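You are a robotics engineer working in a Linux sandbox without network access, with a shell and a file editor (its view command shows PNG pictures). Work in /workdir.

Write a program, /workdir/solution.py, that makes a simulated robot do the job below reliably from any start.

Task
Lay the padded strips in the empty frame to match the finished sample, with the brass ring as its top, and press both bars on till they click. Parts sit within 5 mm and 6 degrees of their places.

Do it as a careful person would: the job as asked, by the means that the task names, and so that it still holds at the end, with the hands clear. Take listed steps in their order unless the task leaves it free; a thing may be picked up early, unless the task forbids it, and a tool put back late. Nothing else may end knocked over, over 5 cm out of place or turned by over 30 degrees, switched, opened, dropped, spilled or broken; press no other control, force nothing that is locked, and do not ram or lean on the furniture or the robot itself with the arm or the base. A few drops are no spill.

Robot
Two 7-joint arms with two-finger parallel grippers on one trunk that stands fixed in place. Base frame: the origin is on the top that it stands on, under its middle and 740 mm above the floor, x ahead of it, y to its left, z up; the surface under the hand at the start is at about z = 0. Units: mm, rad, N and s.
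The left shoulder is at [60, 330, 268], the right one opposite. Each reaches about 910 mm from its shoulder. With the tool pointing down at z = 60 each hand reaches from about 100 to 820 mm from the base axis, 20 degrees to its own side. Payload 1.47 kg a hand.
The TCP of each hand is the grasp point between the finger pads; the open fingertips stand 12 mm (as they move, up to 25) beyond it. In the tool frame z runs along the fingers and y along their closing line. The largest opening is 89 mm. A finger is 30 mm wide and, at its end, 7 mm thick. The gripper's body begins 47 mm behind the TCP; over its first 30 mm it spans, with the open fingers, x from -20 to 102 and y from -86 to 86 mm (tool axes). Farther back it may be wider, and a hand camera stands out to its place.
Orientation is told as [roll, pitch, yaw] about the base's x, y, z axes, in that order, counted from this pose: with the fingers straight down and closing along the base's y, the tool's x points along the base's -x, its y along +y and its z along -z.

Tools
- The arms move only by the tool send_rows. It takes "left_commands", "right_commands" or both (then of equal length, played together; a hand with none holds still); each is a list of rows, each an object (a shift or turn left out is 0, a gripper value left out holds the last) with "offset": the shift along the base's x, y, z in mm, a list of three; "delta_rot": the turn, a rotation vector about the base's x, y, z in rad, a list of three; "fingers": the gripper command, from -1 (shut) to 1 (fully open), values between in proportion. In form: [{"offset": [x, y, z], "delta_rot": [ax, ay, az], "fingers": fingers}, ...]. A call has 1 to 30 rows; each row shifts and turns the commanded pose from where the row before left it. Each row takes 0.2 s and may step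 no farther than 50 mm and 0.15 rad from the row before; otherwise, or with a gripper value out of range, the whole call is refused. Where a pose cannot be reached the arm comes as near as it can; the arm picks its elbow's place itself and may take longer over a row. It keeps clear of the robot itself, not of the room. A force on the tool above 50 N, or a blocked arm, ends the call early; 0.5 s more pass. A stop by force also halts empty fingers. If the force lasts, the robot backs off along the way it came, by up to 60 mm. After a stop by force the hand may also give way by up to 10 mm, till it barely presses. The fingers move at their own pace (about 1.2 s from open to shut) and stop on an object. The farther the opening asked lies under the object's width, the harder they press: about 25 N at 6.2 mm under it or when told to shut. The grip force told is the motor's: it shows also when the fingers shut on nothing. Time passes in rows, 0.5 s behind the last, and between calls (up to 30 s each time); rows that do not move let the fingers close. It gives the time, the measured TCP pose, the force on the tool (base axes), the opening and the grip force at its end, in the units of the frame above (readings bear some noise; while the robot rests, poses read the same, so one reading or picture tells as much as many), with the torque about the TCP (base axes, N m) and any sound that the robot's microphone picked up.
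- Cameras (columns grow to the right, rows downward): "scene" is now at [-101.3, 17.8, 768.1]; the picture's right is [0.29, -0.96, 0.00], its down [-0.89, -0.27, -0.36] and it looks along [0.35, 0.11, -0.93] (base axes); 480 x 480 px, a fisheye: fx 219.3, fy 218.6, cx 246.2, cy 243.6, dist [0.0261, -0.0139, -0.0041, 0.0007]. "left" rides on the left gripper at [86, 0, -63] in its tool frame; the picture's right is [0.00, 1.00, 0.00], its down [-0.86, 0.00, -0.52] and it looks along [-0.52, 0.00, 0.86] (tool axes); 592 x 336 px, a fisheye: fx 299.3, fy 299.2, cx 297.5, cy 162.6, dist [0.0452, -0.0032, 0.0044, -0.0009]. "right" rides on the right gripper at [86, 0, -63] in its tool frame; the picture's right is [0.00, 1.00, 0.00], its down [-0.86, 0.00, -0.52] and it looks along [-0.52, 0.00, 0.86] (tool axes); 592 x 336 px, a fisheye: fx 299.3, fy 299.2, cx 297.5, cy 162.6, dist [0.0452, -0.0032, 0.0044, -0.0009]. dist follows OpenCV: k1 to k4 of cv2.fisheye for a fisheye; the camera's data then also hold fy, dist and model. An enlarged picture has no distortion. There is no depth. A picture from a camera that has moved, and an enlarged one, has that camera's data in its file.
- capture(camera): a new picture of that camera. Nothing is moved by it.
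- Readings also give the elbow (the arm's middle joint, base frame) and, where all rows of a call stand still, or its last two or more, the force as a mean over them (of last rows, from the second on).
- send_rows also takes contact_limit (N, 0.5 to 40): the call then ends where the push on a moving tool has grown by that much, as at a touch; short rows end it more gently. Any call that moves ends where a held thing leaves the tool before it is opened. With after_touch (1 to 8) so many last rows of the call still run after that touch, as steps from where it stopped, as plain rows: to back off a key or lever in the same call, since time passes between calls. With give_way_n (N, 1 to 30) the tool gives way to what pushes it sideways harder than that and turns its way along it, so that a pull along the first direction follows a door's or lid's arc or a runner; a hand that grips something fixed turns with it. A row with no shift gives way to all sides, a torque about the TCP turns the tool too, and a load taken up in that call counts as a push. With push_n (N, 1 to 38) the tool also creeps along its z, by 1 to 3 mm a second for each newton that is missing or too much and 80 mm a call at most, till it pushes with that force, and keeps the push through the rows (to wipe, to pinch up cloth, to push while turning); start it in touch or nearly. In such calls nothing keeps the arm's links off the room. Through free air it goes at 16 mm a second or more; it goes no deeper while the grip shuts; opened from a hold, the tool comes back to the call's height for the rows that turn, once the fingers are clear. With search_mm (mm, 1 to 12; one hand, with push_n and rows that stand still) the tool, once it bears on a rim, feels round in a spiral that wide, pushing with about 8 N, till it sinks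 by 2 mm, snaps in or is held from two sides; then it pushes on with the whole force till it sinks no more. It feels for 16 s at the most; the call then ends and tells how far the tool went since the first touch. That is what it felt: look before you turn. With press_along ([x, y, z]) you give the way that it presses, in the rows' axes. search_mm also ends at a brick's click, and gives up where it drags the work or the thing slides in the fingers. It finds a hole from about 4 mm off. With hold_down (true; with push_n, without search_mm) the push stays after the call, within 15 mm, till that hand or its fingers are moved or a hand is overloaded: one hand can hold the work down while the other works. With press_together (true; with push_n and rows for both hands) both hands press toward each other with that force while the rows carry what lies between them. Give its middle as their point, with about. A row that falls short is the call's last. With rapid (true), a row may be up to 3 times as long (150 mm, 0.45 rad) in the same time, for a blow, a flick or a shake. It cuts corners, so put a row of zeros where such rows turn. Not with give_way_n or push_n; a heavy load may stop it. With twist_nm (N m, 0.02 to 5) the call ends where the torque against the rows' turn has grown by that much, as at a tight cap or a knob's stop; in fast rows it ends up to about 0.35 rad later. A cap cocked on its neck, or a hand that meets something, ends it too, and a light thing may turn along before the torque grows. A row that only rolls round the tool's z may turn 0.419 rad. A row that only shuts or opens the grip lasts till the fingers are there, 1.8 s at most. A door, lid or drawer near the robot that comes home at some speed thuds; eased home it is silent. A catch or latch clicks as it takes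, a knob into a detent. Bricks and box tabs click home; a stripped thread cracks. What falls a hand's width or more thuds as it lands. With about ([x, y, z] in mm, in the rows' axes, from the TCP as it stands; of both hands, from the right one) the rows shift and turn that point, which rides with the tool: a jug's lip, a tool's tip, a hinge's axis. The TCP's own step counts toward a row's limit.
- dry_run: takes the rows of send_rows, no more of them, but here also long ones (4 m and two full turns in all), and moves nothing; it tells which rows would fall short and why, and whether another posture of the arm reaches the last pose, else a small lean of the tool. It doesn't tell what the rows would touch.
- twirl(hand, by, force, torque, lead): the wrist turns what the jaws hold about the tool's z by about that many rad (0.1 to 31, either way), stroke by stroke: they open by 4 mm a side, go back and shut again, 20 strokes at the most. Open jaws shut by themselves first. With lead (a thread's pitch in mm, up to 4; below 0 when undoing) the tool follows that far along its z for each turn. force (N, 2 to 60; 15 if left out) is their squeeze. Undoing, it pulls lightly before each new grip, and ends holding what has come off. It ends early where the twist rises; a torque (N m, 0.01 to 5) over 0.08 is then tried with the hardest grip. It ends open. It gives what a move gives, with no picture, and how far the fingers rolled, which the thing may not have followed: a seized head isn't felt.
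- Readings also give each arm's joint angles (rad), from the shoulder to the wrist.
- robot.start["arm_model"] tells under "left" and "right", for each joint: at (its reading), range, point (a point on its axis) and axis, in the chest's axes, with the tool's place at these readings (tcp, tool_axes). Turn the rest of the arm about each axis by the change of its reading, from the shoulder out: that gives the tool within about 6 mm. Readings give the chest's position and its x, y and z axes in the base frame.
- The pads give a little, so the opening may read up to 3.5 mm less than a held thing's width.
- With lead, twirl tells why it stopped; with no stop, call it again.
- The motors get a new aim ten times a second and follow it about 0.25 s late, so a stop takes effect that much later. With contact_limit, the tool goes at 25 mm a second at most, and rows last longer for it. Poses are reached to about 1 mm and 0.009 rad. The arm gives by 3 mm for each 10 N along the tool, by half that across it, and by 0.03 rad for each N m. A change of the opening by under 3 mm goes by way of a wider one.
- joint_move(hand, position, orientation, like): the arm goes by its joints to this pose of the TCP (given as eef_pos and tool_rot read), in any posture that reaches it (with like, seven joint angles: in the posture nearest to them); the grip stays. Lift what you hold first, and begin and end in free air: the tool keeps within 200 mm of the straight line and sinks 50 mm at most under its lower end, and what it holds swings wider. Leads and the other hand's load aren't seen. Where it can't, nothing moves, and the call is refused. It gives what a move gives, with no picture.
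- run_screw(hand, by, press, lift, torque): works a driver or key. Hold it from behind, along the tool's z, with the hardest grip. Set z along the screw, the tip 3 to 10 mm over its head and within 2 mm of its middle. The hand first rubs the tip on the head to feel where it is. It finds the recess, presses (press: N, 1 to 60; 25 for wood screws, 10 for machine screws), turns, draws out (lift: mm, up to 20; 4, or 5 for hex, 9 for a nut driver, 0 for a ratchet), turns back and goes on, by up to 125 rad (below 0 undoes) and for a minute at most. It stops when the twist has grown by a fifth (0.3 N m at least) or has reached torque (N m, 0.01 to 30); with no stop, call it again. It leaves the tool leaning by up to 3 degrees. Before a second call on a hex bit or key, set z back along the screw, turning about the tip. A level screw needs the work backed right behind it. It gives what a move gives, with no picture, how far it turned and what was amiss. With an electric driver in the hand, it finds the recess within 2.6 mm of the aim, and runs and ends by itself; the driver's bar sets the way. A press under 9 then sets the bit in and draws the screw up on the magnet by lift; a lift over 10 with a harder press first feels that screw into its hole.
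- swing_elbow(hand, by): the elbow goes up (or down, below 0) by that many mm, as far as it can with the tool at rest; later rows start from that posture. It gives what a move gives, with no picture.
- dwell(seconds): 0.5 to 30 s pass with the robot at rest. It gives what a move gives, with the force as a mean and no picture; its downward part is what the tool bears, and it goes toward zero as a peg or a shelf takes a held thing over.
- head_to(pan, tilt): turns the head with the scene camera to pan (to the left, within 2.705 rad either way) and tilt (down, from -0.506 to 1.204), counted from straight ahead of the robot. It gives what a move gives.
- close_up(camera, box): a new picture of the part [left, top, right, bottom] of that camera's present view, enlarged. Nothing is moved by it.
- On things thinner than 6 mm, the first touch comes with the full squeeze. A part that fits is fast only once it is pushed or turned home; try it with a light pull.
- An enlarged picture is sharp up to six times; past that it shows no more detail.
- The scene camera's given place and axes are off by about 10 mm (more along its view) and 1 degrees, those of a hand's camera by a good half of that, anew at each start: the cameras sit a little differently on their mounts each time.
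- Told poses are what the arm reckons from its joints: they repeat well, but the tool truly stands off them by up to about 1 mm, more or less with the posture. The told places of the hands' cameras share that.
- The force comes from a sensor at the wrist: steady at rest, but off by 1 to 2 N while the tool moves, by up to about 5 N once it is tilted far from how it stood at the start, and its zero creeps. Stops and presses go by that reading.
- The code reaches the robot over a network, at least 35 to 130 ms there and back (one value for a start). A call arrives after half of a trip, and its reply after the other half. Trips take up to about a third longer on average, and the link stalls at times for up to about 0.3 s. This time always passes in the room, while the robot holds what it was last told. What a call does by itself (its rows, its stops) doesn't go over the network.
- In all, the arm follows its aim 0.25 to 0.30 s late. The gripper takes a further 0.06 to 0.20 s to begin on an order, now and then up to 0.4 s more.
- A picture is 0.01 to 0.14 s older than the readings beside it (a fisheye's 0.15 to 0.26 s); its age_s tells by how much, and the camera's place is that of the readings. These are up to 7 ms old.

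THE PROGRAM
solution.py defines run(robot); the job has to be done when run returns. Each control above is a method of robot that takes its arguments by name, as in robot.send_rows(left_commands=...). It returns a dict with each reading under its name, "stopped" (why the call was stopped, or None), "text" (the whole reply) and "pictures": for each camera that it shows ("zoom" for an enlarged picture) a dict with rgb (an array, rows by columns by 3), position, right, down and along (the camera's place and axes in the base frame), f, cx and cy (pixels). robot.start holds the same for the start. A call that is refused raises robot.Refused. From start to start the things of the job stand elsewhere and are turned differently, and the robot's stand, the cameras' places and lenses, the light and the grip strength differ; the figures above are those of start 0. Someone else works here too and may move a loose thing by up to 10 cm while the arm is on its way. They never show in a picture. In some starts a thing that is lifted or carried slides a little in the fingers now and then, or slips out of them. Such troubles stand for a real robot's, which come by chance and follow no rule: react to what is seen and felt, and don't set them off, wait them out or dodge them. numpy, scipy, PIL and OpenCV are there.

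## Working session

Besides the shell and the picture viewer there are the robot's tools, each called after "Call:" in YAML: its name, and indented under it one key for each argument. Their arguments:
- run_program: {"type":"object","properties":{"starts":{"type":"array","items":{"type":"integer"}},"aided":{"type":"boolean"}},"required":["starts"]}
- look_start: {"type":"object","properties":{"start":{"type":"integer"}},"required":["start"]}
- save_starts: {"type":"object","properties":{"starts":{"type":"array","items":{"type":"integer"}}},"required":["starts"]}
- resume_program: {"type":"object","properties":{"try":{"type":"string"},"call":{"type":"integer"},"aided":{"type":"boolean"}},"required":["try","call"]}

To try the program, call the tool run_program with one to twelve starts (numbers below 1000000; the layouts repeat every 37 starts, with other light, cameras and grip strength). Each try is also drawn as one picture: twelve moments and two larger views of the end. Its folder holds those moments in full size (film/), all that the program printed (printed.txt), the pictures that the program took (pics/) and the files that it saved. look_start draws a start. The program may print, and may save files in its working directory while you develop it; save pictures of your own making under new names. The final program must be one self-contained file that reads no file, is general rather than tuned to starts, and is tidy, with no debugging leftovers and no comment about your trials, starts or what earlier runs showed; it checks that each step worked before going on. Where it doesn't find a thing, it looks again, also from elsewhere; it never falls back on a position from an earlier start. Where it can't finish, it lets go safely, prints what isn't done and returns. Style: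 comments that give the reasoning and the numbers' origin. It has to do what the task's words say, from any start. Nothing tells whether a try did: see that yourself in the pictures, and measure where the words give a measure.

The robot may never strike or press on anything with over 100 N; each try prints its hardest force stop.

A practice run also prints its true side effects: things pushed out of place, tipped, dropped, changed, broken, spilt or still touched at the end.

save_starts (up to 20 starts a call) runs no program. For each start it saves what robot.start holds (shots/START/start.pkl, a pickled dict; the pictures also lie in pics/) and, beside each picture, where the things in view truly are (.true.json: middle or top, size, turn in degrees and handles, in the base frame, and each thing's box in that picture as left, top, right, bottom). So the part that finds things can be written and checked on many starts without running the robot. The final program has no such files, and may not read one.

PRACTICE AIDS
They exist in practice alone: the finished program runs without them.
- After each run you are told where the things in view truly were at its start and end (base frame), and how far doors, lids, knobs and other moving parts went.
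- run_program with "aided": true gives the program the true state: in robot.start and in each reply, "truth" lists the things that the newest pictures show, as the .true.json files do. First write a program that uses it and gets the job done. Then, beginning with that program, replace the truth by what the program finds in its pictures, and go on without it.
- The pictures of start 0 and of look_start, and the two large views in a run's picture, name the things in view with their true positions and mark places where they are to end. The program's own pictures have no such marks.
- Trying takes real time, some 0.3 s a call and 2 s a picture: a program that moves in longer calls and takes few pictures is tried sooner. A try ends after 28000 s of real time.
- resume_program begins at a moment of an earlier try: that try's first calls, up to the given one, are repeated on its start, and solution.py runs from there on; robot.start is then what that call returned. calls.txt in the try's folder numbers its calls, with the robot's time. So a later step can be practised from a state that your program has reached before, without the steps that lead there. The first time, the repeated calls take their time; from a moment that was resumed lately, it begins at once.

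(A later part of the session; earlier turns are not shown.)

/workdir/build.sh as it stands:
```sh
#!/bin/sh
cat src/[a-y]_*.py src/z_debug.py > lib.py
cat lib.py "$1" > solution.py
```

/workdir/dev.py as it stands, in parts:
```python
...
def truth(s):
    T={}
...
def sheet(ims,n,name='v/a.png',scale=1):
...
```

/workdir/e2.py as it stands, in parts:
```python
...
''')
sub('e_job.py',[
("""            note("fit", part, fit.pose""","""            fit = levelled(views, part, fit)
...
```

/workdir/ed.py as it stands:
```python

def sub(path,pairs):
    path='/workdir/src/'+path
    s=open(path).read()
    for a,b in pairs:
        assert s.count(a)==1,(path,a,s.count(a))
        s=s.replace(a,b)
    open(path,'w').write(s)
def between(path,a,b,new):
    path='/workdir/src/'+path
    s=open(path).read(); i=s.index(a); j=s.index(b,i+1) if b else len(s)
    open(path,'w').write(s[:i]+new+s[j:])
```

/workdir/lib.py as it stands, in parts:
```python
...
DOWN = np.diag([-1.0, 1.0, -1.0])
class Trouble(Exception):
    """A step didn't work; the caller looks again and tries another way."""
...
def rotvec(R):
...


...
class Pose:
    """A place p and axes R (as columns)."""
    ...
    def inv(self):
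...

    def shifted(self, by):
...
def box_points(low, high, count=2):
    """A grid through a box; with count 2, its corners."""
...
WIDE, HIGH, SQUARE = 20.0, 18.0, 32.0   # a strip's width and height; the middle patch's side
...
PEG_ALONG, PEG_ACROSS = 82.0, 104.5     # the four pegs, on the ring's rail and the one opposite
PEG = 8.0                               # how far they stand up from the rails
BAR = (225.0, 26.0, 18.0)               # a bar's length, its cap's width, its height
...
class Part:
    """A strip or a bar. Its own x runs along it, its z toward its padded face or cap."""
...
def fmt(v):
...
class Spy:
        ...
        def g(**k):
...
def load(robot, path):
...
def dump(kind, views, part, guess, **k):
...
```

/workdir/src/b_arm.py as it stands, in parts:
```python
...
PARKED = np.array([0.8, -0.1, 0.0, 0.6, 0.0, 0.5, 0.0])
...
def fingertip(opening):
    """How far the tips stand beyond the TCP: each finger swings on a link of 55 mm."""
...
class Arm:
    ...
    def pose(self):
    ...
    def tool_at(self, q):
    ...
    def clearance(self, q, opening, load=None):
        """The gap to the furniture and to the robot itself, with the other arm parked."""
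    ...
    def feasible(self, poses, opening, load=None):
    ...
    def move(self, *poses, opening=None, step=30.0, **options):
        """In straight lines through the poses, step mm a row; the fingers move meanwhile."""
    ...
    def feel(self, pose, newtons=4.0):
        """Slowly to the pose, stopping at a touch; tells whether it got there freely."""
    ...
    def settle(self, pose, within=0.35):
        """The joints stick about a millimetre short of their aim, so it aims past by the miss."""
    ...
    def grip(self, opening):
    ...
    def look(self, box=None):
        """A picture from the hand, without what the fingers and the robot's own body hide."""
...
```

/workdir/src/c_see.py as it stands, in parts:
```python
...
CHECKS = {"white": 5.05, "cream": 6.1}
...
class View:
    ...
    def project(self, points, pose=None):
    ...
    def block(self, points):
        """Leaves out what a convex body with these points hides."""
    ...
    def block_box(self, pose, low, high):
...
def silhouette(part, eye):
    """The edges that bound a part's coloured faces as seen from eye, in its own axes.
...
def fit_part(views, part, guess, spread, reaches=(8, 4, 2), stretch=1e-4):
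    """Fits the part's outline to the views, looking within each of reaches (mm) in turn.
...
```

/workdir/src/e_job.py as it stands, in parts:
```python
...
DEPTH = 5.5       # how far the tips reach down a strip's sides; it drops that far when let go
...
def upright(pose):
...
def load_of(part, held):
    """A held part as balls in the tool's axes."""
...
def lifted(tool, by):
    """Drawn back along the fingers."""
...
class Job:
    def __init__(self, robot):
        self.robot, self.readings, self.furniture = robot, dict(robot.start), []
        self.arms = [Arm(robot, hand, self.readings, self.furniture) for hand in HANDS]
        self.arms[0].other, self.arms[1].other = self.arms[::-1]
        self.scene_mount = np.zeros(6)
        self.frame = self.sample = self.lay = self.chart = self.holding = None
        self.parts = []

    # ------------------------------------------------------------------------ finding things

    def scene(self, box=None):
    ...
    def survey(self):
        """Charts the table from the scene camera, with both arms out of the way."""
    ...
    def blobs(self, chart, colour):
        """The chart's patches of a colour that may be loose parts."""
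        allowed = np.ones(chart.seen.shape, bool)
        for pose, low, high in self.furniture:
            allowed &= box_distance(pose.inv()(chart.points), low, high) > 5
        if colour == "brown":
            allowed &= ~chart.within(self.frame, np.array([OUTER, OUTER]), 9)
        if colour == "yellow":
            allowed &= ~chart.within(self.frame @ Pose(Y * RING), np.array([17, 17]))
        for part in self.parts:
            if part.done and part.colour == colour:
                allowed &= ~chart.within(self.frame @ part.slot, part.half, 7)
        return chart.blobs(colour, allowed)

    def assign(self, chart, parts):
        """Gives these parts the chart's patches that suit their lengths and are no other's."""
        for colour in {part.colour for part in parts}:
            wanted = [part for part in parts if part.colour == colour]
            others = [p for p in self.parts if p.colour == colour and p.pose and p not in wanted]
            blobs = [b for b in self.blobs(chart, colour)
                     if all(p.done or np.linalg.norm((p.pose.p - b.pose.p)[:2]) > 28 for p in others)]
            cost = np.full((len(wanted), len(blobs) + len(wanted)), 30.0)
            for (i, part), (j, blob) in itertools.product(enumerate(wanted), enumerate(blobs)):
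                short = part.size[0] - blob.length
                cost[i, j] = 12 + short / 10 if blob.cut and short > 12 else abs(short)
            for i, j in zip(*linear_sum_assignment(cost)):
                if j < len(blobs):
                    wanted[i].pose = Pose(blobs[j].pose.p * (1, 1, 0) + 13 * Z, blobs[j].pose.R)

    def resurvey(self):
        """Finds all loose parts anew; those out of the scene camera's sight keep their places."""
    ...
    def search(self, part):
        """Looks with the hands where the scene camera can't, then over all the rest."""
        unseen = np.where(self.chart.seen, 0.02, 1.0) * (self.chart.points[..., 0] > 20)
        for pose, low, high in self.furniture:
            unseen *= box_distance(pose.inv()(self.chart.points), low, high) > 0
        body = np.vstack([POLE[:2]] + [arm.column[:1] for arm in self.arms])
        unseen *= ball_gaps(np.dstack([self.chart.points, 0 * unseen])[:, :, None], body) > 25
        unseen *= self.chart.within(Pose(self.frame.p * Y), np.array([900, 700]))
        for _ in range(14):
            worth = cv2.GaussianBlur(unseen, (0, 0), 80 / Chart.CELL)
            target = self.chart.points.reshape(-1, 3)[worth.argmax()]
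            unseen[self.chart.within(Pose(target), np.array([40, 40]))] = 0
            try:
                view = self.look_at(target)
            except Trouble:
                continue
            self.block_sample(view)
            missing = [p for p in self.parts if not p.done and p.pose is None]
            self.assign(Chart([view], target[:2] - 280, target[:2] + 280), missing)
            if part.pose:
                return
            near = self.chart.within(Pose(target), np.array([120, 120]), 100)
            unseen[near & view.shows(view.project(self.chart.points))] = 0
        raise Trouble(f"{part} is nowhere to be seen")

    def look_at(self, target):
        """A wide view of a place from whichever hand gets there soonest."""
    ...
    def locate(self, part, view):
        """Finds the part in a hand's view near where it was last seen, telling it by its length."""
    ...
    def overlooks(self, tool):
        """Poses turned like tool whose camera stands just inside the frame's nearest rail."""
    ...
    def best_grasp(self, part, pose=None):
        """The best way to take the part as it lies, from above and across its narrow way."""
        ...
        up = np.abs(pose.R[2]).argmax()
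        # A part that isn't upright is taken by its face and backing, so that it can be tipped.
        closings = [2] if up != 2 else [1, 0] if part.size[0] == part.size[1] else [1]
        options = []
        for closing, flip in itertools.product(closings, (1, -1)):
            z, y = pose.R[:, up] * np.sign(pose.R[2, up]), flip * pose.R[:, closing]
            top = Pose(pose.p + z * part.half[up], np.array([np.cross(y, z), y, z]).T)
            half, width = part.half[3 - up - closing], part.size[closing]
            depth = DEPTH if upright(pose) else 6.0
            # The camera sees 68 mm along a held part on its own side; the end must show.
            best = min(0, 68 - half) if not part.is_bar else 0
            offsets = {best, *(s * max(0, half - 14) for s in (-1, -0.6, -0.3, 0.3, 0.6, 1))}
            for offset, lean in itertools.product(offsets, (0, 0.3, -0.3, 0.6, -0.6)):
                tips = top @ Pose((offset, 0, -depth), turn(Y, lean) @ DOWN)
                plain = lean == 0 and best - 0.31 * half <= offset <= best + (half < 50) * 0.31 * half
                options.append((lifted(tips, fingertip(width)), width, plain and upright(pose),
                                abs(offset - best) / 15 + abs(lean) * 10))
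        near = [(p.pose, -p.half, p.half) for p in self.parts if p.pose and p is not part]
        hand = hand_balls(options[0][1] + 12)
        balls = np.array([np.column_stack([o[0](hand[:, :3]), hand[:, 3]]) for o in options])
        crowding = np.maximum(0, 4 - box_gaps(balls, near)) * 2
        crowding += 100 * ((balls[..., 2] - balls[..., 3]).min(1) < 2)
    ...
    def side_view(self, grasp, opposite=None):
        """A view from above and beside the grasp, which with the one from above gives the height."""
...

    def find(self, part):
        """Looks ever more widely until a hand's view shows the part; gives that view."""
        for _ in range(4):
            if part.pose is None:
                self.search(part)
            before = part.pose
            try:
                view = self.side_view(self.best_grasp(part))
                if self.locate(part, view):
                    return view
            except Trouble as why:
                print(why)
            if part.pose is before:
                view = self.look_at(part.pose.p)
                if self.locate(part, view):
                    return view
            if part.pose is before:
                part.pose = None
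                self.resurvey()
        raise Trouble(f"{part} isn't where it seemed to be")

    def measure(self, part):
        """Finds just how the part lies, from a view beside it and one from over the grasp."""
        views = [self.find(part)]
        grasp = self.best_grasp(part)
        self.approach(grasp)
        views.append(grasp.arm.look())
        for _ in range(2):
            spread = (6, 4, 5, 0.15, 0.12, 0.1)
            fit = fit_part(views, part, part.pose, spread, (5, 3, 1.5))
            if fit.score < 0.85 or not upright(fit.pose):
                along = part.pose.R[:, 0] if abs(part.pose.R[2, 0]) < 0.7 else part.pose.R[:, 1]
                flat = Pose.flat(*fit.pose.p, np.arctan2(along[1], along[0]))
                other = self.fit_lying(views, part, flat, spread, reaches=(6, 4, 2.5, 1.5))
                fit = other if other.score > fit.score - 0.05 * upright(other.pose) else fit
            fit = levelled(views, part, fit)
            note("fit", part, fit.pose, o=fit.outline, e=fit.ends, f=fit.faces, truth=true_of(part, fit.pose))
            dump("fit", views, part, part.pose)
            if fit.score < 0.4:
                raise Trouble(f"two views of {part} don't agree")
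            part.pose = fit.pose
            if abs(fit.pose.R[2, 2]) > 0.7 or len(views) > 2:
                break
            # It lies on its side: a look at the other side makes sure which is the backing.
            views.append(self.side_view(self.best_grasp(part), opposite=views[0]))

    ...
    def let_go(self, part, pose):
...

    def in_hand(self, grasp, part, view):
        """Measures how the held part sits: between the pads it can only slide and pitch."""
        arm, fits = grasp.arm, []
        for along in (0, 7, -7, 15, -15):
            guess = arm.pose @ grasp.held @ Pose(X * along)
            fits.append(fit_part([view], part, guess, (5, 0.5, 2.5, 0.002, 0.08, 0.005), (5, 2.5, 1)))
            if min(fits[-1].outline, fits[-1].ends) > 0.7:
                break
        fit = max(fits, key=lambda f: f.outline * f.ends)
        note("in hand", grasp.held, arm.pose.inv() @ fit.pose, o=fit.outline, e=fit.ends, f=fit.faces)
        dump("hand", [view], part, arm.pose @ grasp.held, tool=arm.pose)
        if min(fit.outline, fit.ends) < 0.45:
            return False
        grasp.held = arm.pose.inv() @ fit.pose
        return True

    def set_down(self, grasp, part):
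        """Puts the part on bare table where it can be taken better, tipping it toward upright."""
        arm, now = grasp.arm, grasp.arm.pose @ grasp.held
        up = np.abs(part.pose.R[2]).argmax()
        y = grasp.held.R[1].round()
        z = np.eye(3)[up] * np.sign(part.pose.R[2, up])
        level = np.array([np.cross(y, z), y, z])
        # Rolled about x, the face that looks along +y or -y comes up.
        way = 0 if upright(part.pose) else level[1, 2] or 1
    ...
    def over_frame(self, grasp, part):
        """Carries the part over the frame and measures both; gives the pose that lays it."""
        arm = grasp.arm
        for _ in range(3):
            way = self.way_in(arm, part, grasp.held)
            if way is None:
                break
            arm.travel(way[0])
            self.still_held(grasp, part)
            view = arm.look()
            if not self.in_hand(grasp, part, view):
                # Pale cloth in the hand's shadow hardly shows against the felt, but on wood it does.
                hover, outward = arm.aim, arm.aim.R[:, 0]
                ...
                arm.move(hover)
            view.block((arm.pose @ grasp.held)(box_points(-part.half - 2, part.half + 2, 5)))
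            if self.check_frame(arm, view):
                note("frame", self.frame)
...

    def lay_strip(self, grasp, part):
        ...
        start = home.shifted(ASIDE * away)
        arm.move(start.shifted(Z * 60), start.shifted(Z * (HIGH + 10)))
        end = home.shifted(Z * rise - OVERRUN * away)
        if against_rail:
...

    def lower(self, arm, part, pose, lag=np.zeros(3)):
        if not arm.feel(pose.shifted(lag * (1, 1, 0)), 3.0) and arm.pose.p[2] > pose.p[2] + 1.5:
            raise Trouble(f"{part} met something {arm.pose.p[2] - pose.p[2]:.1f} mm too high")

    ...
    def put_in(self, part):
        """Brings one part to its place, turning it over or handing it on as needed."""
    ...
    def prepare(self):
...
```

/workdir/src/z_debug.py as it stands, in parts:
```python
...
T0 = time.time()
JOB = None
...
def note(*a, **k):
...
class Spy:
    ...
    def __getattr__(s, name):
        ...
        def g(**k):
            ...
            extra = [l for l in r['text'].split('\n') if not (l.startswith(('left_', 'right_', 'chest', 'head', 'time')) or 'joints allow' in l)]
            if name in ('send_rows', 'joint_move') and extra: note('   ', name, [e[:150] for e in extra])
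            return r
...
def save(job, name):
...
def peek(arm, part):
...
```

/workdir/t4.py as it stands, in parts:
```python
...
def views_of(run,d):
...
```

Call:
resume_program:
  try: "013_start4"
  call: 148
  aided: true

```text
start 4: the program ran to its end; ended at 266 s after 52 calls; force stops 0; side effects: none; picture: runs/016_start4/film.png
truly, at the start (base frame, mm): patchwork frame middle [359.0, 237.0, 11.0], turned -92.0 degrees; long padded strip middle [245.0, 552.0, 17.0], turned -90.0 degrees; short padded strip middle [186.0, 610.0, 9.0], turned 127.0 degrees; short padded strip middle [193.0, 433.0, 9.0], turned -91.0 degrees; short padded strip middle [419.0, 574.0, 17.0], turned 66.0 degrees; long padded strip middle [341.0, 562.0, 17.0], turned -90.0 degrees; short padded strip middle [152.0, 247.0, 9.0], turned -172.0 degrees; short padded strip middle [655.0, 471.0, 9.0], turned 175.0 degrees; long padded strip middle [117.0, 575.0, 9.0], turned 64.0 degrees; short padded strip middle [540.0, 564.0, 15.0], turned 19.0 degrees; padded square middle [290.0, 555.0, 17.0], turned -65.0 degrees; short padded strip middle [152.0, -163.0, 9.0], turned 99.0 degrees; long padded strip middle [239.0, -268.0, 9.0], turned -42.0 degrees; long padded strip middle [326.0, 53.0, 17.0], turned -4.0 degrees; short padded strip middle [141.0, 92.0, 9.0], turned 6.0 degrees; long padded strip middle [540.0, -42.0, 10.0], turned 102.0 degrees
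truly, at the end (base frame, mm): patchwork frame middle [356.0, 236.0, 11.0], turned -92.0 degrees; long padded strip middle [245.0, 552.0, 17.0], turned -90.0 degrees; short padded strip middle [193.0, 433.0, 9.0], turned -91.0 degrees; short padded strip middle [419.0, 574.0, 17.0], turned 66.0 degrees; long padded strip middle [254.0, 231.0, 15.0], turned 88.0 degrees; short padded strip middle [152.0, 247.0, 9.0], turned -172.0 degrees; short padded strip middle [343.0, 150.0, 15.0], turned -2.0 degrees; padded square middle [290.0, 555.0, 17.0], turned -65.0 degrees; short padded strip middle [152.0, -163.0, 9.0], turned 99.0 degrees; long padded strip middle [239.0, -268.0, 9.0], turned -42.0 degrees; long padded strip middle [326.0, 53.0, 17.0], turned -4.0 degrees; short padded strip middle [141.0, 92.0, 9.0], turned 6.0 degrees; long padded strip middle [276.0, 230.0, 15.0], turned 88.0 degrees; long padded strip middle [348.0, -243.0, 13.0], turned -44.0 degrees; long padded strip middle [382.0, 6.0, 17.0], turned -173.0 degrees; clamp bar middle [463.0, -60.0, 17.0], turned -90.0 degrees
 200 #151 locate the pink piece of 132 mm <539.7 -40.4 8.2|1.635 -0.113 1.852> blob=126.01 length=127.46 o=0.83 e=0.74 f=0.84
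 203 #154 fit the pink piece of 132 mm <539.2 -40.8 10.3|1.571 -0.001 1.794> o=0.81 e=0.79 f=1.00 truth=[540.0, -42.0, 10.0],102.0,90
 206 #157 fit the pink piece of 132 mm <539.2 -41.4 10.4|1.571 -0.001 1.797> o=0.73 e=0.69 f=0.95 truth=[540.0, -42.0, 10.0],102.0,90
 213 #161 grip left <539.0 -41.5 38.9|-0.002 0.002 1.796> want=[539.2 -41.4 39.1] width=18.00 direct=False
 215 #162 set down <650.0 -150.0 13.0|0.571 0.000 1.963> <627.9 -159.2 28.4|-1.000 0.001 1.961> way=-1.00
 220 #166     send_rows ["stopped in row 7 (left hand): the force on the tool changed by as much as was asked; the commanded pose now lies on the row's line, as far along as th"]
 222 #166 down <627.9 -159.9 27.4|-0.996 0.002 1.963> want=[627.9 -159.2 28.4] force=[-2.9 0.8 0.9]
 222 #167 peek <627.9 -159.9 27.4|-0.996 0.002 1.963> 18.00 [-2.9 0.8 0.9] [651.0, -151.0, 12.0],113.0,33
 223 #169 peek <628.3 -159.1 28.8|-0.996 0.003 1.963> 22.90 [-1.9 0 2.4] [651.0, -150.0, 12.0],112.0,37
 225 #171 peek <618.8 -162.9 29.7|-0.996 0.002 1.963> 22.90 [-2.3 1.6 1.5] [644.0, -153.0, 9.0],112.0,0
 237 #178 locate the pink piece of 132 mm <645.6 -155.8 6.6|-0.039 -0.006 1.963> blob=127.93 length=133.52 o=0.97 e=0.98 f=0.98
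 240 #181 fit the pink piece of 132 mm <643.8 -155.1 9.1|-0.000 -0.000 1.960> o=0.91 e=0.91 f=0.97 truth=[644.0, -153.0, 9.0],112.0,0
 246 #184 grip right <643.8 -155.5 37.7|0.004 0.000 -1.178> want=[643.8 -155.1 37.9] width=19.60 direct=True
 252 #189 in hand <0.4 0.0 28.6|-0.000 0.000 -3.142> <0.6 -0.1 28.3|-0.000 0.019 -3.137> o=0.97 e=0.96 f=0.99
 252 #189 frame <341.7 235.0 0.0|0.000 0.000 -1.616>
 252 #189 lay <275.3 226.9 43.3|0.000 0.019 -1.611> rise=7.30 tight=False
 260 #195 end <274.8 226.6 50.7|-0.009 0.016 -1.604> want=[274.9 226.5 50.6] force=[-0.2 -0.3 0] turn=[0.002 -0.009 -0.008]
 264 #199     send_rows ["stopped in row 4 (right hand): the force on the tool changed by as much as was asked; the commanded pose now lies on the row's line, as far along as t"]
 265 #199 touch proud=-0.50 force=[-0.4 -0.5 0.8]
```

```bash
cd /workdir && cat > e3.py <<'E'
from ed import *
sub('e_job.py',[
("            depth = DEPTH if upright(pose) else 6.0\n",""),
("Pose((offset, 0, -depth)","Pose((offset, 0, -DEPTH)"),
("best = min(0, 68 - half) if not part.is_bar else 0","best = min(0, 68 - half)"),
("""    def lower(self, arm, part""",'''    def fit_bar(self, grasp, part):
        arm = grasp.arm
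        home = self.over_frame(grasp, part)
        above = home.shifted(Z * (PEG + 3))
        arm.move(home.shifted(Z * 50), above)
        arm.settle(above)
        note("above", arm.pose, want=above.p, force=arm.force, turn=rotvec(above.R @ arm.pose.R.T))
        arm.feel(arm.aim.shifted(Z * -(PEG + 4)), 5)
        note("on pegs", arm.pose, high=arm.pose.p[2] - home.p[2], force=arm.force)
        peek(arm, part)
        arm.grip(grasp.width + 10)
        self.let_go(part, self.frame @ part.slot)
        R = self.overlooks(home)[0].R
        arm.move(arm.aim.shifted(Z * 20))
        arm.grip(0)
        for s in (1, -1):
            touch = Pose(part.pose((s * PEG_ALONG, 0, BAR[2] / 2 + fingertip(0) + arm.tip_error)), R)
            arm.move(lifted(touch, 20))
            for force in (3, 8, 8, 8):
                arm.feel(lifted(touch, -14), force)
                note("press", high=arm.pose.p[2] - touch.p[2], force=arm.force)
            arm.move(lifted(touch, 20))
        arm.move(lifted(touch, 55), opening=32)
        part.done = True

    def lower(self, arm, part'''),
("""        if not arm.feel(pose.shifted(lag * (1, 1, 0)), 3.0) and arm.pose.p[2] > pose.p[2] + 1.5:
""","""        free = arm.feel(pose.shifted(lag * (1, 1, 0)), 3.0)
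        note("lower", arm.pose, want=pose.p, force=arm.force, free=free)
        if not free and arm.pose.p[2] > pose.p[2] + 1.5:
"""),
])
sub('z_debug.py',[("[e[:150] for e in extra]","[e[:18] if 'changed by as much' in e else e[:150] for e in extra]")])
E
python e3.py && cat > r1.py <<'E'

def run(robot):
    global JOB
    job = JOB = Job(Spy(robot))
    try:
        job.prepare()
        save(job, 'prep')
        for k, p in enumerate(job.parts):
            job.put_in(p)
            save(job, 'p%02d' % k); note('saved', k, real=time.time() - T0)
        job.survey()
    except Exception as e:
        import traceback
        print('END', e, traceback.format_exc()[-900:])
    print('\n' * 40)
E
./build.sh r1.py
```

```text
(no output)
```

Call:
run_program:
  starts: [0,1]
  aided: true

```text
start 0: the program ran to its end; ended at 71 s after 61 calls; force stops 0; side effects: none; picture: runs/017_start0/film.png
truly, at the start (base frame, mm): patchwork frame middle [355.0, 225.0, 11.0], turned -91.0 degrees; long padded strip middle [592.0, 559.0, 9.0], turned -131.0 degrees; short padded strip middle [260.0, 447.0, 17.0], turned 169.0 degrees; short padded strip middle [293.0, 633.0, 17.0], turned -11.0 degrees; short padded strip middle [165.0, 275.0, 9.0], turned 121.0 degrees; long padded strip middle [167.0, 506.0, 9.0], turned -94.0 degrees; short padded strip middle [195.0, 377.0, 12.0], turned -145.0 degrees; short padded strip middle [380.0, 433.0, 17.0], turned 99.0 degrees; long padded strip middle [298.0, 553.0, 17.0], turned -39.0 degrees; short padded strip middle [437.0, 552.0, 17.0], turned -90.0 degrees; padded square middle [437.0, 428.0, 17.0], turned -90.0 degrees; short padded strip middle [149.0, -28.0, 13.0], turned -5.0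 degrees; long padded strip middle [68.0, 164.0, 9.0], turned 141.0 degrees; long padded strip middle [293.0, -8.0, 17.0], turned -90.0 degrees; short padded strip middle [422.0, -57.0, 17.0], turned -13.0 degrees; long padded strip middle [397.0, -161.0, 17.0], turned -4.0 degrees
truly, at the end (base frame, mm): patchwork frame middle [355.0, 225.0, 11.0], turned -91.0 degrees; long padded strip middle [592.0, 559.0, 9.0], turned -131.0 degrees; short padded strip middle [260.0, 447.0, 17.0], turned 169.0 degrees; short padded strip middle [293.0, 633.0, 17.0], turned -11.0 degrees; short padded strip middle [165.0, 275.0, 9.0], turned 121.0 degrees; long padded strip middle [167.0, 506.0, 9.0], turned -94.0 degrees; short padded strip middle [195.0, 377.0, 12.0], turned -145.0 degrees; short padded strip middle [380.0, 433.0, 17.0], turned 99.0 degrees; long padded strip middle [298.0, 553.0, 17.0], turned -39.0 degrees; short padded strip middle [437.0, 552.0, 17.0], turned -90.0 degrees; padded square middle [437.0, 428.0, 17.0], turned -90.0 degrees; short padded strip middle [149.0, -28.0, 13.0], turned -5.0 degrees; long padded strip middle [68.0, 164.0, 9.0], turned 141.0 degrees; long padded strip middle [293.0, -8.0, 17.0], turned -90.0 degrees; short padded strip middle [422.0, -57.0, 17.0], turned -13.0 degrees; long padded strip middle [397.0, -161.0, 17.0], turned -4.0 degrees
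  34 #29     send_rows ['stopped in row 4 (']
  36 #30 calibrated right <340.9 225.0 0.0|0.000 0.000 -1.587> mount=[6.8 5.7 -8.2 -0.7 -0.3 -0.3] tip=0.18
  63 #52     send_rows ['stopped in row 4 (']
  66 #53 calibrated left <341.0 225.2 0.0|0.000 0.000 -1.574> mount=[-1.4 4.5 9.3 0.4 0.4 -1.2] tip=0.38
the right arm finds no free way
the white piece of 172 mm: the right arm finds no free way
the right arm finds no free way
the white piece of 172 mm: the right arm finds no free way
the right arm finds no free way
the white piece of 172 mm: the right arm finds no free way
END the right arm finds no free way Traceback (most recent call last):
  File "solution.py", line 1864, in run
    job.put_in(p)
    ~~~~~~~~~~^^^
  File "solution.py", line 1737, in put_in
    self.take(part)
    ~~~~~~~~~^^^^^^
  File "solution.py", line 1474, in take
    self.measure(part)
    ~~~~~~~~~~~~^^^^^^
  File "solution.py", line 1449, in measure
    views = [self.find(part)]
             ~~~~~~~~~^^^^^^
  File "solution.py", line 1439, in find
    view = self.look_at(part.pose.p)
  File "solution.py", line 1288, in look_at
    arm.travel(poses[i])
    ~~~~~~~~~~^^^^^^^^^^
  File "solution.py", line 443, in travel
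    way = self.route(q[0])
  File "solution.py", line 411, in route
    raise Trouble(f"the {self.hand} arm finds no free way")
<run_path>.Trouble: the right arm finds no free way

start 1: the program ran to its end; ended at 155 s after 113 calls; force stops 0; side effects: patch strip14 is still touched; picture: runs/017_start1/film.png
truly, at the start (base frame, mm): patchwork frame middle [366.0, 230.0, 11.0], turned -90.0 degrees; long padded strip middle [245.0, 552.0, 17.0], turned -90.0 degrees; short padded strip middle [425.0, 422.0, 17.0], turned -163.0 degrees; short padded strip middle [293.0, 582.0, 17.0], turned -90.0 degrees; short padded strip middle [281.0, 398.0, 17.0], turned -47.0 degrees; long padded strip middle [343.0, 587.0, 17.0], turned -93.0 degrees; short padded strip middle [389.0, 663.0, 17.0], turned -77.0 degrees; short padded strip middle [138.0, 459.0, 9.0], turned 76.0 degrees; long padded strip middle [429.0, 503.0, 17.0], turned -105.0 degrees; short padded strip middle [611.0, 482.0, 9.0], turned 109.0 degrees; padded square middle [199.0, 245.0, 9.0], turned 116.0 degrees; short padded strip middle [245.0, -18.0, 17.0], turned -90.0 degrees; long padded strip middle [337.0, -44.0, 17.0], turned -176.0 degrees; long padded strip middle [144.0, 107.0, 9.0], turned 40.0 degrees; short padded strip middle [572.0, -21.0, 9.0], turned -174.0 degrees; long padded strip middle [113.0, -87.0, 9.0], turned 90.0 degrees
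truly, at the end (base frame, mm): patchwork frame middle [367.0, 230.0, 11.0], turned -90.0 degrees; long padded strip middle [245.0, 552.0, 17.0], turned -90.0 degrees; short padded strip middle [425.0, 422.0, 17.0], turned -163.0 degrees; short padded strip middle [293.0, 582.0, 17.0], turned -90.0 degrees; short padded strip middle [281.0, 398.0, 17.0], turned -47.0 degrees; long padded strip middle [270.0, 208.0, 25.0], turned 91.0 degrees; short padded strip middle [389.0, 663.0, 17.0], turned -77.0 degrees; short padded strip middle [138.0, 459.0, 9.0], turned 76.0 degrees; long padded strip middle [429.0, 503.0, 17.0], turned -105.0 degrees; short padded strip middle [611.0, 482.0, 9.0], turned 109.0 degrees; padded square middle [199.0, 245.0, 9.0], turned 116.0 degrees; short padded strip middle [245.0, -18.0, 17.0], turned -90.0 degrees; long padded strip middle [337.0, -44.0, 17.0], turned -176.0 degrees; long padded strip middle [144.0, 107.0, 9.0], turned 40.0 degrees; short padded strip middle [572.0, -21.0, 9.0], turned -174.0 degrees; long padded strip middle [113.0, -87.0, 9.0], turned 90.0 degrees
 as it was taken
 101 #78 set down <170.0 -30.0 9.0|0.000 0.000 -1.178> <178.5 -50.4 37.6|0.000 -0.002 1.963> way=0
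 105 #81     send_rows ['stopped in row 4 (']
 107 #81 down <178.3 -50.6 55.6|0.000 -0.005 1.960> want=[178.5 -50.4 37.6] force=[0.3 -0.3 0.7]
 107 #82 peek <178.3 -50.6 55.6|0.000 -0.005 1.960> 19.80 [0.3 -0.3 0.7] [149.0, 21.0, 27.0],112.0,0
the white piece of 172 mm: something lies where the white piece of 172 mm was to go
 109 #83 set down <650.0 -60.0 9.0|0.000 0.000 -1.963> <641.5 -80.4 37.6|0.000 -0.002 1.178> way=0
 114 #86     send_rows ['stopped in row 7 (']
 116 #86 down <641.9 -80.2 38.4|0.004 0.000 1.178> want=[641.5 -80.4 37.6] force=[0.1 0 0.6]
 116 #87 peek <641.9 -80.2 38.4|0.004 0.000 1.178> 19.80 [0.1 0 0.6] [671.0, -9.0, 9.0],68.0,0
 117 #89 peek <641.8 -80.2 38.3|0.004 0.000 1.178> 24.30 [0.1 0 -0.1] [671.0, -9.0, 9.0],68.0,0
 119 #91 peek <642.0 -80.2 49.9|0.002 0.000 1.178> 24.30 [0.2 -0.2 -0.2] [671.0, -9.0, 9.0],68.0,0
 123 #95 locate the white piece of 172 mm <660.7 -23.6 16.2|1.616 -0.049 1.210> blob=130.53 length=172.27 o=0.66 e=0.00 f=0.73
 137 #103 fit the white piece of 172 mm <672.0 -6.9 9.0|-0.000 -0.003 1.192> o=0.91 e=0.73 f=1.00 truth=[671.0, -9.0, 9.0],68.0,0
 143 #106 grip right <655.6 -47.2 37.4|0.000 -0.003 1.192> want=[656 -47.1 37.3] width=19.80 direct=True
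 150 #111 in hand <-43.4 -0.0 28.6|0.000 -0.000 0.000> <-56.6 0.1 31.4|-0.001 -0.115 0.004> o=0.45 e=0.49 f=0.59
 150 #111 frame <351.4 229.8 0.0|0.000 0.000 -1.556>
 150 #111 lay <266.6 165.9 52.7|-0.000 0.115 1.590> rise=1.20 tight=False
 153 #113     send_rows ['stopped in row 6 (']
 155 #113 lower <270.1 169.6 57.7|0.001 0.113 1.586> want=[270.1 169.5 53.9] force=[0.5 0.1 -0.1] free=False
the white piece of 172 mm: the white piece of 172 mm met something 3.8 mm too high
END the white piece of 172 mm met something 3.8 mm too high Traceback (most recent call last):
  File "solution.py", line 1864, in run
    job.put_in(p)
    ~~~~~~~~~~^^^
  File "solution.py", line 1743, in put_in
    self.lay_strip(self.holding, part)
    ~~~~~~~~~~~~~~^^^^^^^^^^^^^^^^^^^^
  File "solution.py", line 1671, in lay_strip
    self.lower(arm, part, start.shifted(Z * rise))
    ~~~~~~~~~~^^^^^^^^^^^^^^^^^^^^^^^^^^^^^^^^^^^^
  File "solution.py", line 1718, in lower
    raise Trouble(f"{part} met something {arm.pose.p[2] - pose.p[2]:.1f} mm too high")
<run_path>.Trouble: the white piece of 172 mm met something 3.8 mm too high
```

```bash
cd /workdir && cut -c1-200 runs/017_start1/printed.txt | head -24; cat > t5.py <<'E'
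from t4 import *
run=sys.argv[1]; ims=[]
for f in sorted(glob.glob(run+'/d*.pkl')):
    if len(sys.argv)>2 and f.split('/')[-1][1:4] not in sys.argv[2:]: continue
    d=pickle.load(open(f,'rb')); V=views_of(run,d); part=Part(d['colour'],d['size'],None); g=Pose(*d['guess'])
    print(f)
    for v in V:
        im=v.rgb.astype(np.uint8).copy()
        for u in v.project(g(silhouette(part,g.inv()(v.pose.p))[0])): cv2.circle(im,tuple(np.round(u).astype(int).tolist()),1,(255,0,0),-1)
        ims.append(im[:,90:500])
sheet(ims,3)
E
python t5.py runs/017_start1
```

```text
  34 #29     send_rows ['stopped in row 4 (']
  38 #30 calibrated right <351.4 229.7 0.0|0.000 0.000 -1.558> mount=[-1.4 -3.9 -4.3 -1.1 1.4 -2.4] tip=-0.02
  67 #52     send_rows ['stopped in row 4 (']
  70 #53 calibrated left <351.2 229.8 0.0|0.000 0.000 -1.562> mount=[0.6 3.3 -7.2 -1.2 1 -1.7] tip=-0.02
  84 #65 locate the white piece of 172 mm <342.6 585.6 18.2|-0.041 0.005 1.522> blob=175.00 length=171.36 o=0.97 e=0.97 f=1.00
  87 #68 fit the white piece of 172 mm <342.8 585.6 17.6|0.000 0.001 1.520> o=0.86 e=0.61 f=1.00 truth=[343.0, 587.0, 17.0],-93.0,0
  93 #71 grip left <343.7 607.7 46.2|0.002 -0.003 -1.618> want=[343.9 607.2 46.1] width=19.80 direct=True
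  99 #75 in hand <-22.0 0.0 28.6|-0.000 -0.002 -3.142> <-5.3 -2.2 25.2|0.003 -0.330 3.129> o=0.19 e=0.89 f=0.53
 101 #78 in hand <-22.0 0.0 28.6|-0.000 -0.002 -3.142> <-30.3 2.5 36.1|-0.000 -0.059 3.137> o=0.31 e=0.00 f=0.53
the white piece of 172 mm: the white piece of 172 mm doesn't sit in the fingers as it was taken
 101 #78 set down <170.0 -30.0 9.0|0.000 0.000 -1.178> <178.5 -50.4 37.6|0.000 -0.002 1.963> way=0
 105 #81     send_rows ['stopped in row 4 (']
 107 #81 down <178.3 -50.6 55.6|0.000 -0.005 1.960> want=[178.5 -50.4 37.6] force=[0.3 -0.3 0.7]
 107 #82 peek <178.3 -50.6 55.6|0.000 -0.005 1.960> 19.80 [0.3 -0.3 0.7] [149.0, 21.0, 27.0],112.0,0
the white piece of 172 mm: something lies where the white piece of 172 mm was to go
 109 #83 set down <650.0 -60.0 9.0|0.000 0.000 -1.963> <641.5 -80.4 37.6|0.000 -0.002 1.178> way=0
 114 #86     send_rows ['stopped in row 7 (']
 116 #86 down <641.9 -80.2 38.4|0.004 0.000 1.178> want=[641.5 -80.4 37.6] force=[0.1 0 0.6]
 116 #87 peek <641.9 -80.2 38.4|0.004 0.000 1.178> 19.80 [0.1 0 0.6] [671.0, -9.0, 9.0],68.0,0
 117 #89 peek <641.8 -80.2 38.3|0.004 0.000 1.178> 24.30 [0.1 0 -0.1] [671.0, -9.0, 9.0],68.0,0
 119 #91 peek <642.0 -80.2 49.9|0.002 0.000 1.178> 24.30 [0.2 -0.2 -0.2] [671.0, -9.0, 9.0],68.0,0
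 123 #95 locate the white piece of 172 mm <660.7 -23.6 16.2|1.616 -0.049 1.210> blob=130.53 length=172.27 o=0.66 e=0.00 f=0.73
 137 #103 fit the white piece of 172 mm <672.0 -6.9 9.0|-0.000 -0.003 1.192> o=0.91 e=0.73 f=1.00 truth=[671.0, -9.0, 9.0],68.0,0
 143 #106 grip right <655.6 -47.2 37.4|0.000 -0.003 1.192> want=[656 -47.1 37.3] width=19.80 direct=True
runs/017_start1/d068_fit.pkl
runs/017_start1/d075_hand.pkl
runs/017_start1/d078_hand.pkl
runs/017_start1/d103_fit.pkl
runs/017_start1/d111_hand.pkl
```

View /workdir/v/a.png

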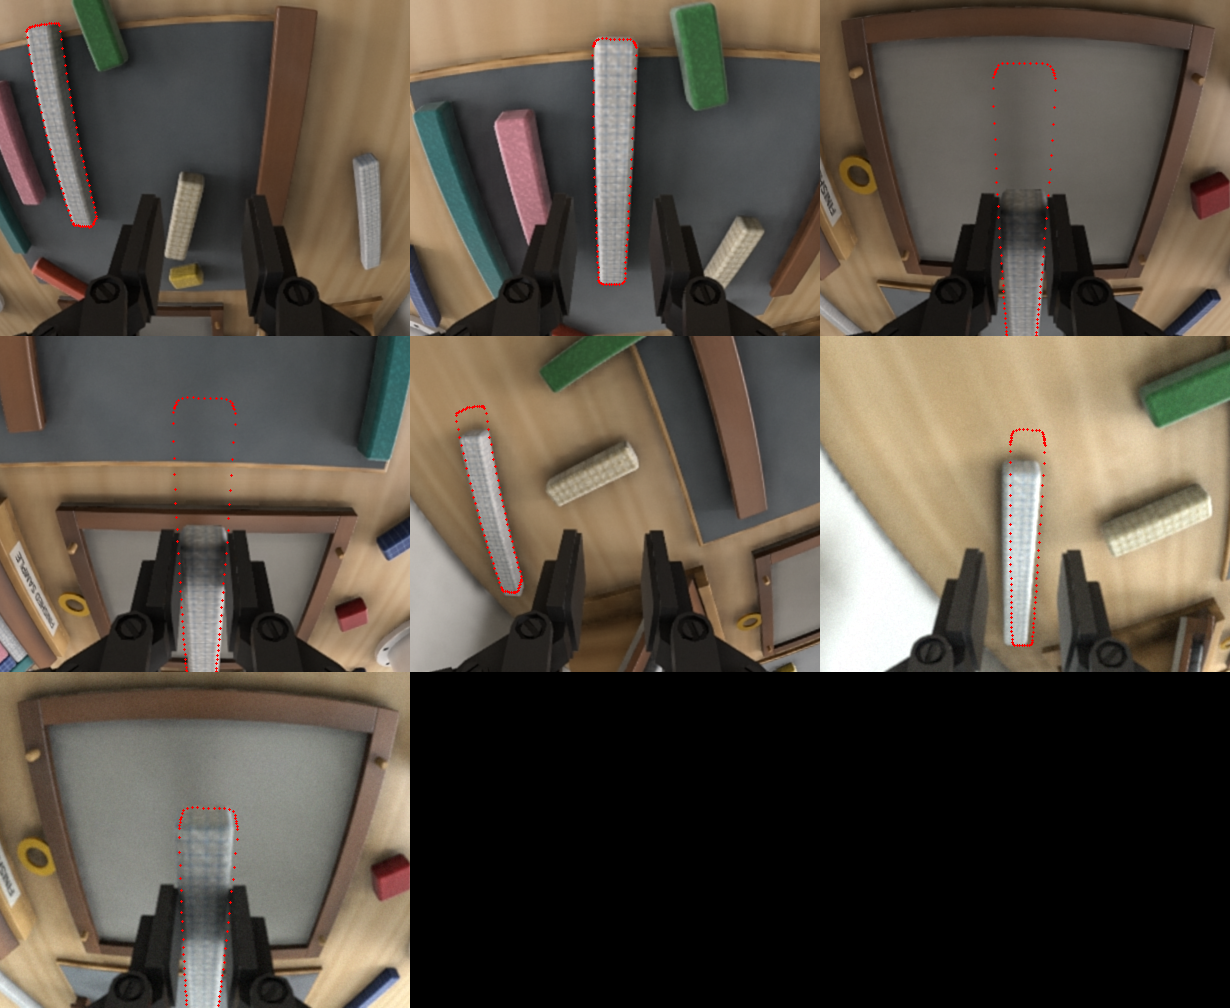

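```bash
cd /workdir && cat > fake.py <<'E'
from off import *
class Fake:
    class Refused(Exception): pass
    def __init__(s): s.start={}
def job_of(path):
    j=load(Fake(),path); lib.JOB=j; return j
def parked(j):
    for a in j.arms:
        j.readings[a.hand+'_joint angles']=PARKED.copy(); t=a.tool_at(PARKED)
        j.readings[a.hand+'_eef_pos']=t.p; j.readings[a.hand+'_tool_rot']=Rotation.from_matrix(t.R@DOWN).as_euler('xyz'); j.readings[a.hand+'_gripper_width']=34; a.aim=t
E
cat > t6.py <<'E'
from fake import *
j=job_of('runs/017_start0/prep.pkl'); parked(j)
for p in j.parts: print(p, p.pose and fmt(p.pose))
for f in j.furniture: print(fmt(f[0]),np.round(f[1]),np.round(f[2]))
print(j.scene_mount)
for a in j.arms: print(a.clearance(PARKED[None],34))
E
python t6.py
```

```text
the white piece of 172 mm <-31.2 -327.5 13.0|0.000 0.000 1.571>
the white piece of 152 mm <450.0 571.2 13.0|0.000 0.000 1.571>
the pink piece of 132 mm <399.6 -167.0 13.0|0.000 0.000 3.056>
the pink piece of 112 mm <327.7 646.8 13.0|0.000 0.000 3.017>
the cream piece of 92 mm <306.3 569.1 13.0|0.000 0.000 2.447>
the cream piece of 72 mm <426.7 -59.5 13.0|0.000 0.000 2.918>
the yellow piece of 52 mm <65.4 166.7 13.0|0.000 0.000 2.447>
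the yellow piece of 32 mm <267.5 458.8 13.0|0.000 0.000 3.142>
the red piece of 32 mm <451.2 436.2 13.0|0.000 0.000 3.142>
the green piece of 52 mm <197.0 384.4 13.0|0.000 0.000 0.611>
the green piece of 72 mm <95.0 -105.0 13.0|0.000 0.000 1.571>
the orange piece of 92 mm <163.8 278.6 13.0|0.000 0.000 2.090>
the orange piece of 112 mm <424.9 61.5 13.0|0.000 0.000 0.400>
the blue piece of 132 mm <389.9 446.1 13.0|0.000 0.000 1.713>
the blue piece of 152 mm <293.8 -8.8 13.0|0.000 0.000 1.571>
the teal piece of 172 mm <167.4 -32.3 13.0|0.000 0.000 3.058>
the teal piece of 192 mm <603.6 567.6 13.0|0.000 0.000 0.844>
a bar <578.3 -42.6 13.0|0.000 0.000 1.513>
a bar <505.2 533.9 13.0|0.000 0.000 1.535>
<0.0 0.0 0.0|0.000 0.000 -0.016> [  735. -3000. -1000.] [3000. 3000. 3000.]
<0.0 0.0 0.0|0.000 0.000 -0.016> [-3000. -3000. -1000.] [3000. -480. 3000.]
<0.0 0.0 0.0|0.000 0.000 -0.016> [  250.   921. -1000.] [3000. 3000. 3000.]
<607.9 246.1 137.8|1.073 0.011 -1.592> [-118 -125 -200] [118 145   8]
<607.9 246.1 0.0|0.000 0.000 -1.592> [-105  -75    0] [105 150  35]
[ 4.8090228   1.3749939  -0.70061338  0.          0.          0.        ]
[177.]
[25.35325095]
```

```bash
cd /workdir && python - <<'E'
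from dev import *
m=[]
for s in range(37):
    for t in truth(s):
        if 'strip' in t['name'] or 'square' in t['name'] or 'bar' in t['name']:
            c=np.array(t['centre']); m.append((c[0],min(np.hypot(c[0]-60,c[1]-330),np.hypot(c[0]-60,c[1]+330)),np.hypot(c[0],c[1]),c[1]))
m=np.array(m); print(np.sort(m,0)[:6].round(), np.sort(m,0)[-3:].round())
E
cat > e4.py <<'E'
from ed import *
sub('e_job.py',[
("""        allowed = np.ones(chart.seen.shape, bool)
""","""        # The robot's white feet and what lies behind them could pass for pale cloth.
        allowed = chart.points[..., 0] > 0
        for arm in self.arms:
            allowed &= np.linalg.norm((chart.points - arm.shoulder)[..., :2], axis=-1) > 70
"""),
("""            blobs = [b for b in self.blobs(chart, colour)
                     if all(p.done or np.linalg.norm((p.pose.p - b.pose.p)[:2]) > 28 for p in others)]
""","""            taken = [p.pose.p for p in others if not p.done] + self.mirages.get(colour, [])
            blobs = [b for b in self.blobs(chart, colour)
                     if all(np.linalg.norm((p - b.pose.p)[:2]) > 28 for p in taken)]
"""),
("""        self.parts = []

""","""        self.parts = []
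        self.mirages = {}   # for each colour, where a closer look showed no such part

"""),
("""        raise Trouble(f"{part} is nowhere to be seen")""","""        self.mirages.clear()
        raise Trouble(f"{part} is nowhere to be seen")"""),
])
between('e_job.py',"    def find(self, part):","    def measure(",'''    def find(self, part):
        """Looks ever more widely until a hand's view shows the part; gives that view."""
        for _ in range(5):
            if part.pose is None:
                self.search(part)
            before = part.pose
            for wide in (False, True):
                try:
                    view = self.look_at(before.p) if wide else self.side_view(self.best_grasp(part))
                except Trouble as why:
                    print(why)
                    continue
                if self.locate(part, view):
                    return view
                if part.pose is not before:
                    break
            else:
                self.mirages.setdefault(part.colour, []).append(before.p)
                part.pose = None
                self.resurvey()
        raise Trouble(f"{part} isn't where it seemed to be")

''')
between('e_job.py',"    def in_hand(","    def set_down(",'''    def in_hand(self, grasp, part, view):
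        """Measures how the held part sits: between the pads it can only slide and pitch."""
        tool, best = grasp.arm.pose, (0, grasp.held)
        for along in sorted(np.arange(-198, 199, 9), key=abs):
            guess = grasp.held @ Pose(X * along)
            if abs(guess.p[0]) < part.half[0] + 10 and best[0] < 0.6:
                fit = fit_part([view], part, tool @ guess, (5, 0.5, 2.5, 0.002, 0.08, 0.005),
                               (5, 2.5, 1))
                # Most often it sits as it was taken, so that is believed more readily.
                sure = fit.score * fit.ends * (0.85 if along else 1)
                best = max(best, (sure, tool.inv() @ fit.pose), key=lambda b: b[0])
        note("in hand", grasp.held, best[1], sure=best[0])
        dump("hand", [view], part, tool @ grasp.held, tool=tool)
        return best

''')
between('e_job.py',"            if not self.in_hand(grasp, part, view):","            view.block((arm.pose @ grasp.held)",'''            hover, best = arm.aim, self.in_hand(grasp, part, view)
            # Pale cloth in the hand's shadow hardly shows against the felt; other ground may do.
            poses = [hover.shifted(hover.R @ by) for by in ((110, 0, 0), (60, 130, 0), (60, -130, 0))]
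            for pose, gap in zip(poses, arm.feasible(poses, arm.opening)[1]):
                if best[0] < 0.6 and gap > 5:
                    arm.move(pose)
                    best = max(best, self.in_hand(grasp, part, arm.look()), key=lambda b: b[0])
            if best[0] > 0.3:
                grasp.held, arm.load = best[1], load_of(part, best[1])
            # Held near its end, the hand's own small turns would swing the other end too far.
            if best[0] < 0.3 or abs(grasp.held.p[0]) > 0.7 * part.half[0] + 2:
                grasp.direct = False
                raise Trouble(f"{part} doesn't sit in the fingers as it was taken")
''')
sub('e_job.py',[
("""            view.block((arm.pose @ grasp.held)(box_points(-part.half - 2, part.half + 2, 5)))
""","""            view.block_box(hover @ grasp.held, -part.half - 2, part.half + 2)
"""),
("""        arm.move(start.shifted(Z * 60), start.shifted(Z * (HIGH + 10)))
""","""        arm.move(start.shifted(Z * 60), start.shifted(Z * (HIGH + 8)))
"""),
])
E
python e4.py; sed -i "s/print('\\\\n' \* 40)/print('=' * 2100)/" r1.py; ./build.sh r1.py; cat > t7.py <<'E'
from t4 import *
from types import SimpleNamespace as NS
lib.dump=lambda *a,**k:None
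for run in sys.argv[1:]:
  for f in sorted(glob.glob(run+'/d*_hand.pkl')):
    d=pickle.load(open(f,'rb')); V=views_of(run,d); part=Part(d['colour'],d['size'],None); tool=Pose(*d['tool'])
    g=NS(arm=NS(pose=tool),held=tool.inv()@Pose(*d['guess'])); t=time.time(); print(f[-22:],part.colour,end=' ')
    Job.in_hand(None,g,part,V[0]); 
E
python t7.py runs/017_start1 runs/013_start4 runs/016_start4
```

```text
[[  44.   91.   89. -772.]
 [  49.   93.  106. -742.]
 [  56.   94.  110. -731.]
 [  60.  101.  110. -718.]
 [  67.  105.  116. -704.]
 [  68.  105.  120. -688.]] [[656. 644. 814. 701.]
 [664. 657. 814. 711.]
 [667. 689. 826. 712.]]
7_start1/d075_hand.pkl white    0 #0 in hand <-22.0 -0.0 28.6|-0.000 -0.002 -3.142> <-4.5 -0.0 22.4|-0.000 -0.341 -3.139> sure=0.10
7_start1/d078_hand.pkl white    0 #0 in hand <-22.0 -0.0 28.6|-0.000 -0.002 -3.142> <-79.5 2.8 37.7|-0.000 -0.076 3.140> sure=0.32
7_start1/d111_hand.pkl white    0 #0 in hand <-43.4 0.0 28.6|0.000 -0.000 0.000> <-83.0 0.3 31.7|0.000 0.013 -0.004> sure=0.48
3_start4/d098_hand.pkl white    0 #0 in hand <-17.4 -0.0 29.0|-0.000 -0.005 3.142> <-17.5 0.1 30.4|-0.001 0.025 3.140> sure=0.63
3_start4/d108_hand.pkl white    0 #0 in hand <-18.3 0.1 30.5|-0.002 0.024 3.139> <-17.5 0.2 30.9|-0.004 0.032 3.139> sure=0.64
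3_start4/d139_hand.pkl white    0 #0 in hand <-7.4 -0.0 28.0|0.000 -0.001 3.142> <-10.0 0.5 29.9|-0.001 0.007 3.130> sure=0.57
6_start4/d189_hand.pkl pink    0 #0 in hand <0.4 0.0 28.6|-0.000 0.000 -3.142> <0.6 -0.1 28.3|-0.000 0.019 -3.137> sure=0.93
```

```bash
cd /workdir && cat > e5.py <<'E'
from ed import *
sub('e_job.py',[
("and best[0] < 0.6:\n                fit","and best[0] < 0.5:\n                fit"),
("(0.85 if along else 1)","(0.7 if along else 1)"),
("""            hover, best = arm.aim, self.in_hand(grasp, part, view)
            # Pale cloth in the hand's shadow hardly shows against the felt; other ground may do.
""","""            # Pale cloth in the hand's shadow hardly shows against the felt. It, and any other
            # part that shows poorly here, is looked at over the ground beside the frame.
            hover = arm.aim
            best = (0, None) if part.colour in CHECKS else self.in_hand(grasp, part, view)
"""),
("if best[0] < 0.6 and gap > 5:","if best[0] < 0.5 and gap > 5:"),
("((110, 0, 0), (60, 130, 0), (60, -130, 0))]","((110, 0, 0), (0, 150, 0), (0, -150, 0), (70, 0, 0))]"),
])
E
python e5.py; ./build.sh r1.py
```

```text
(no output)
```

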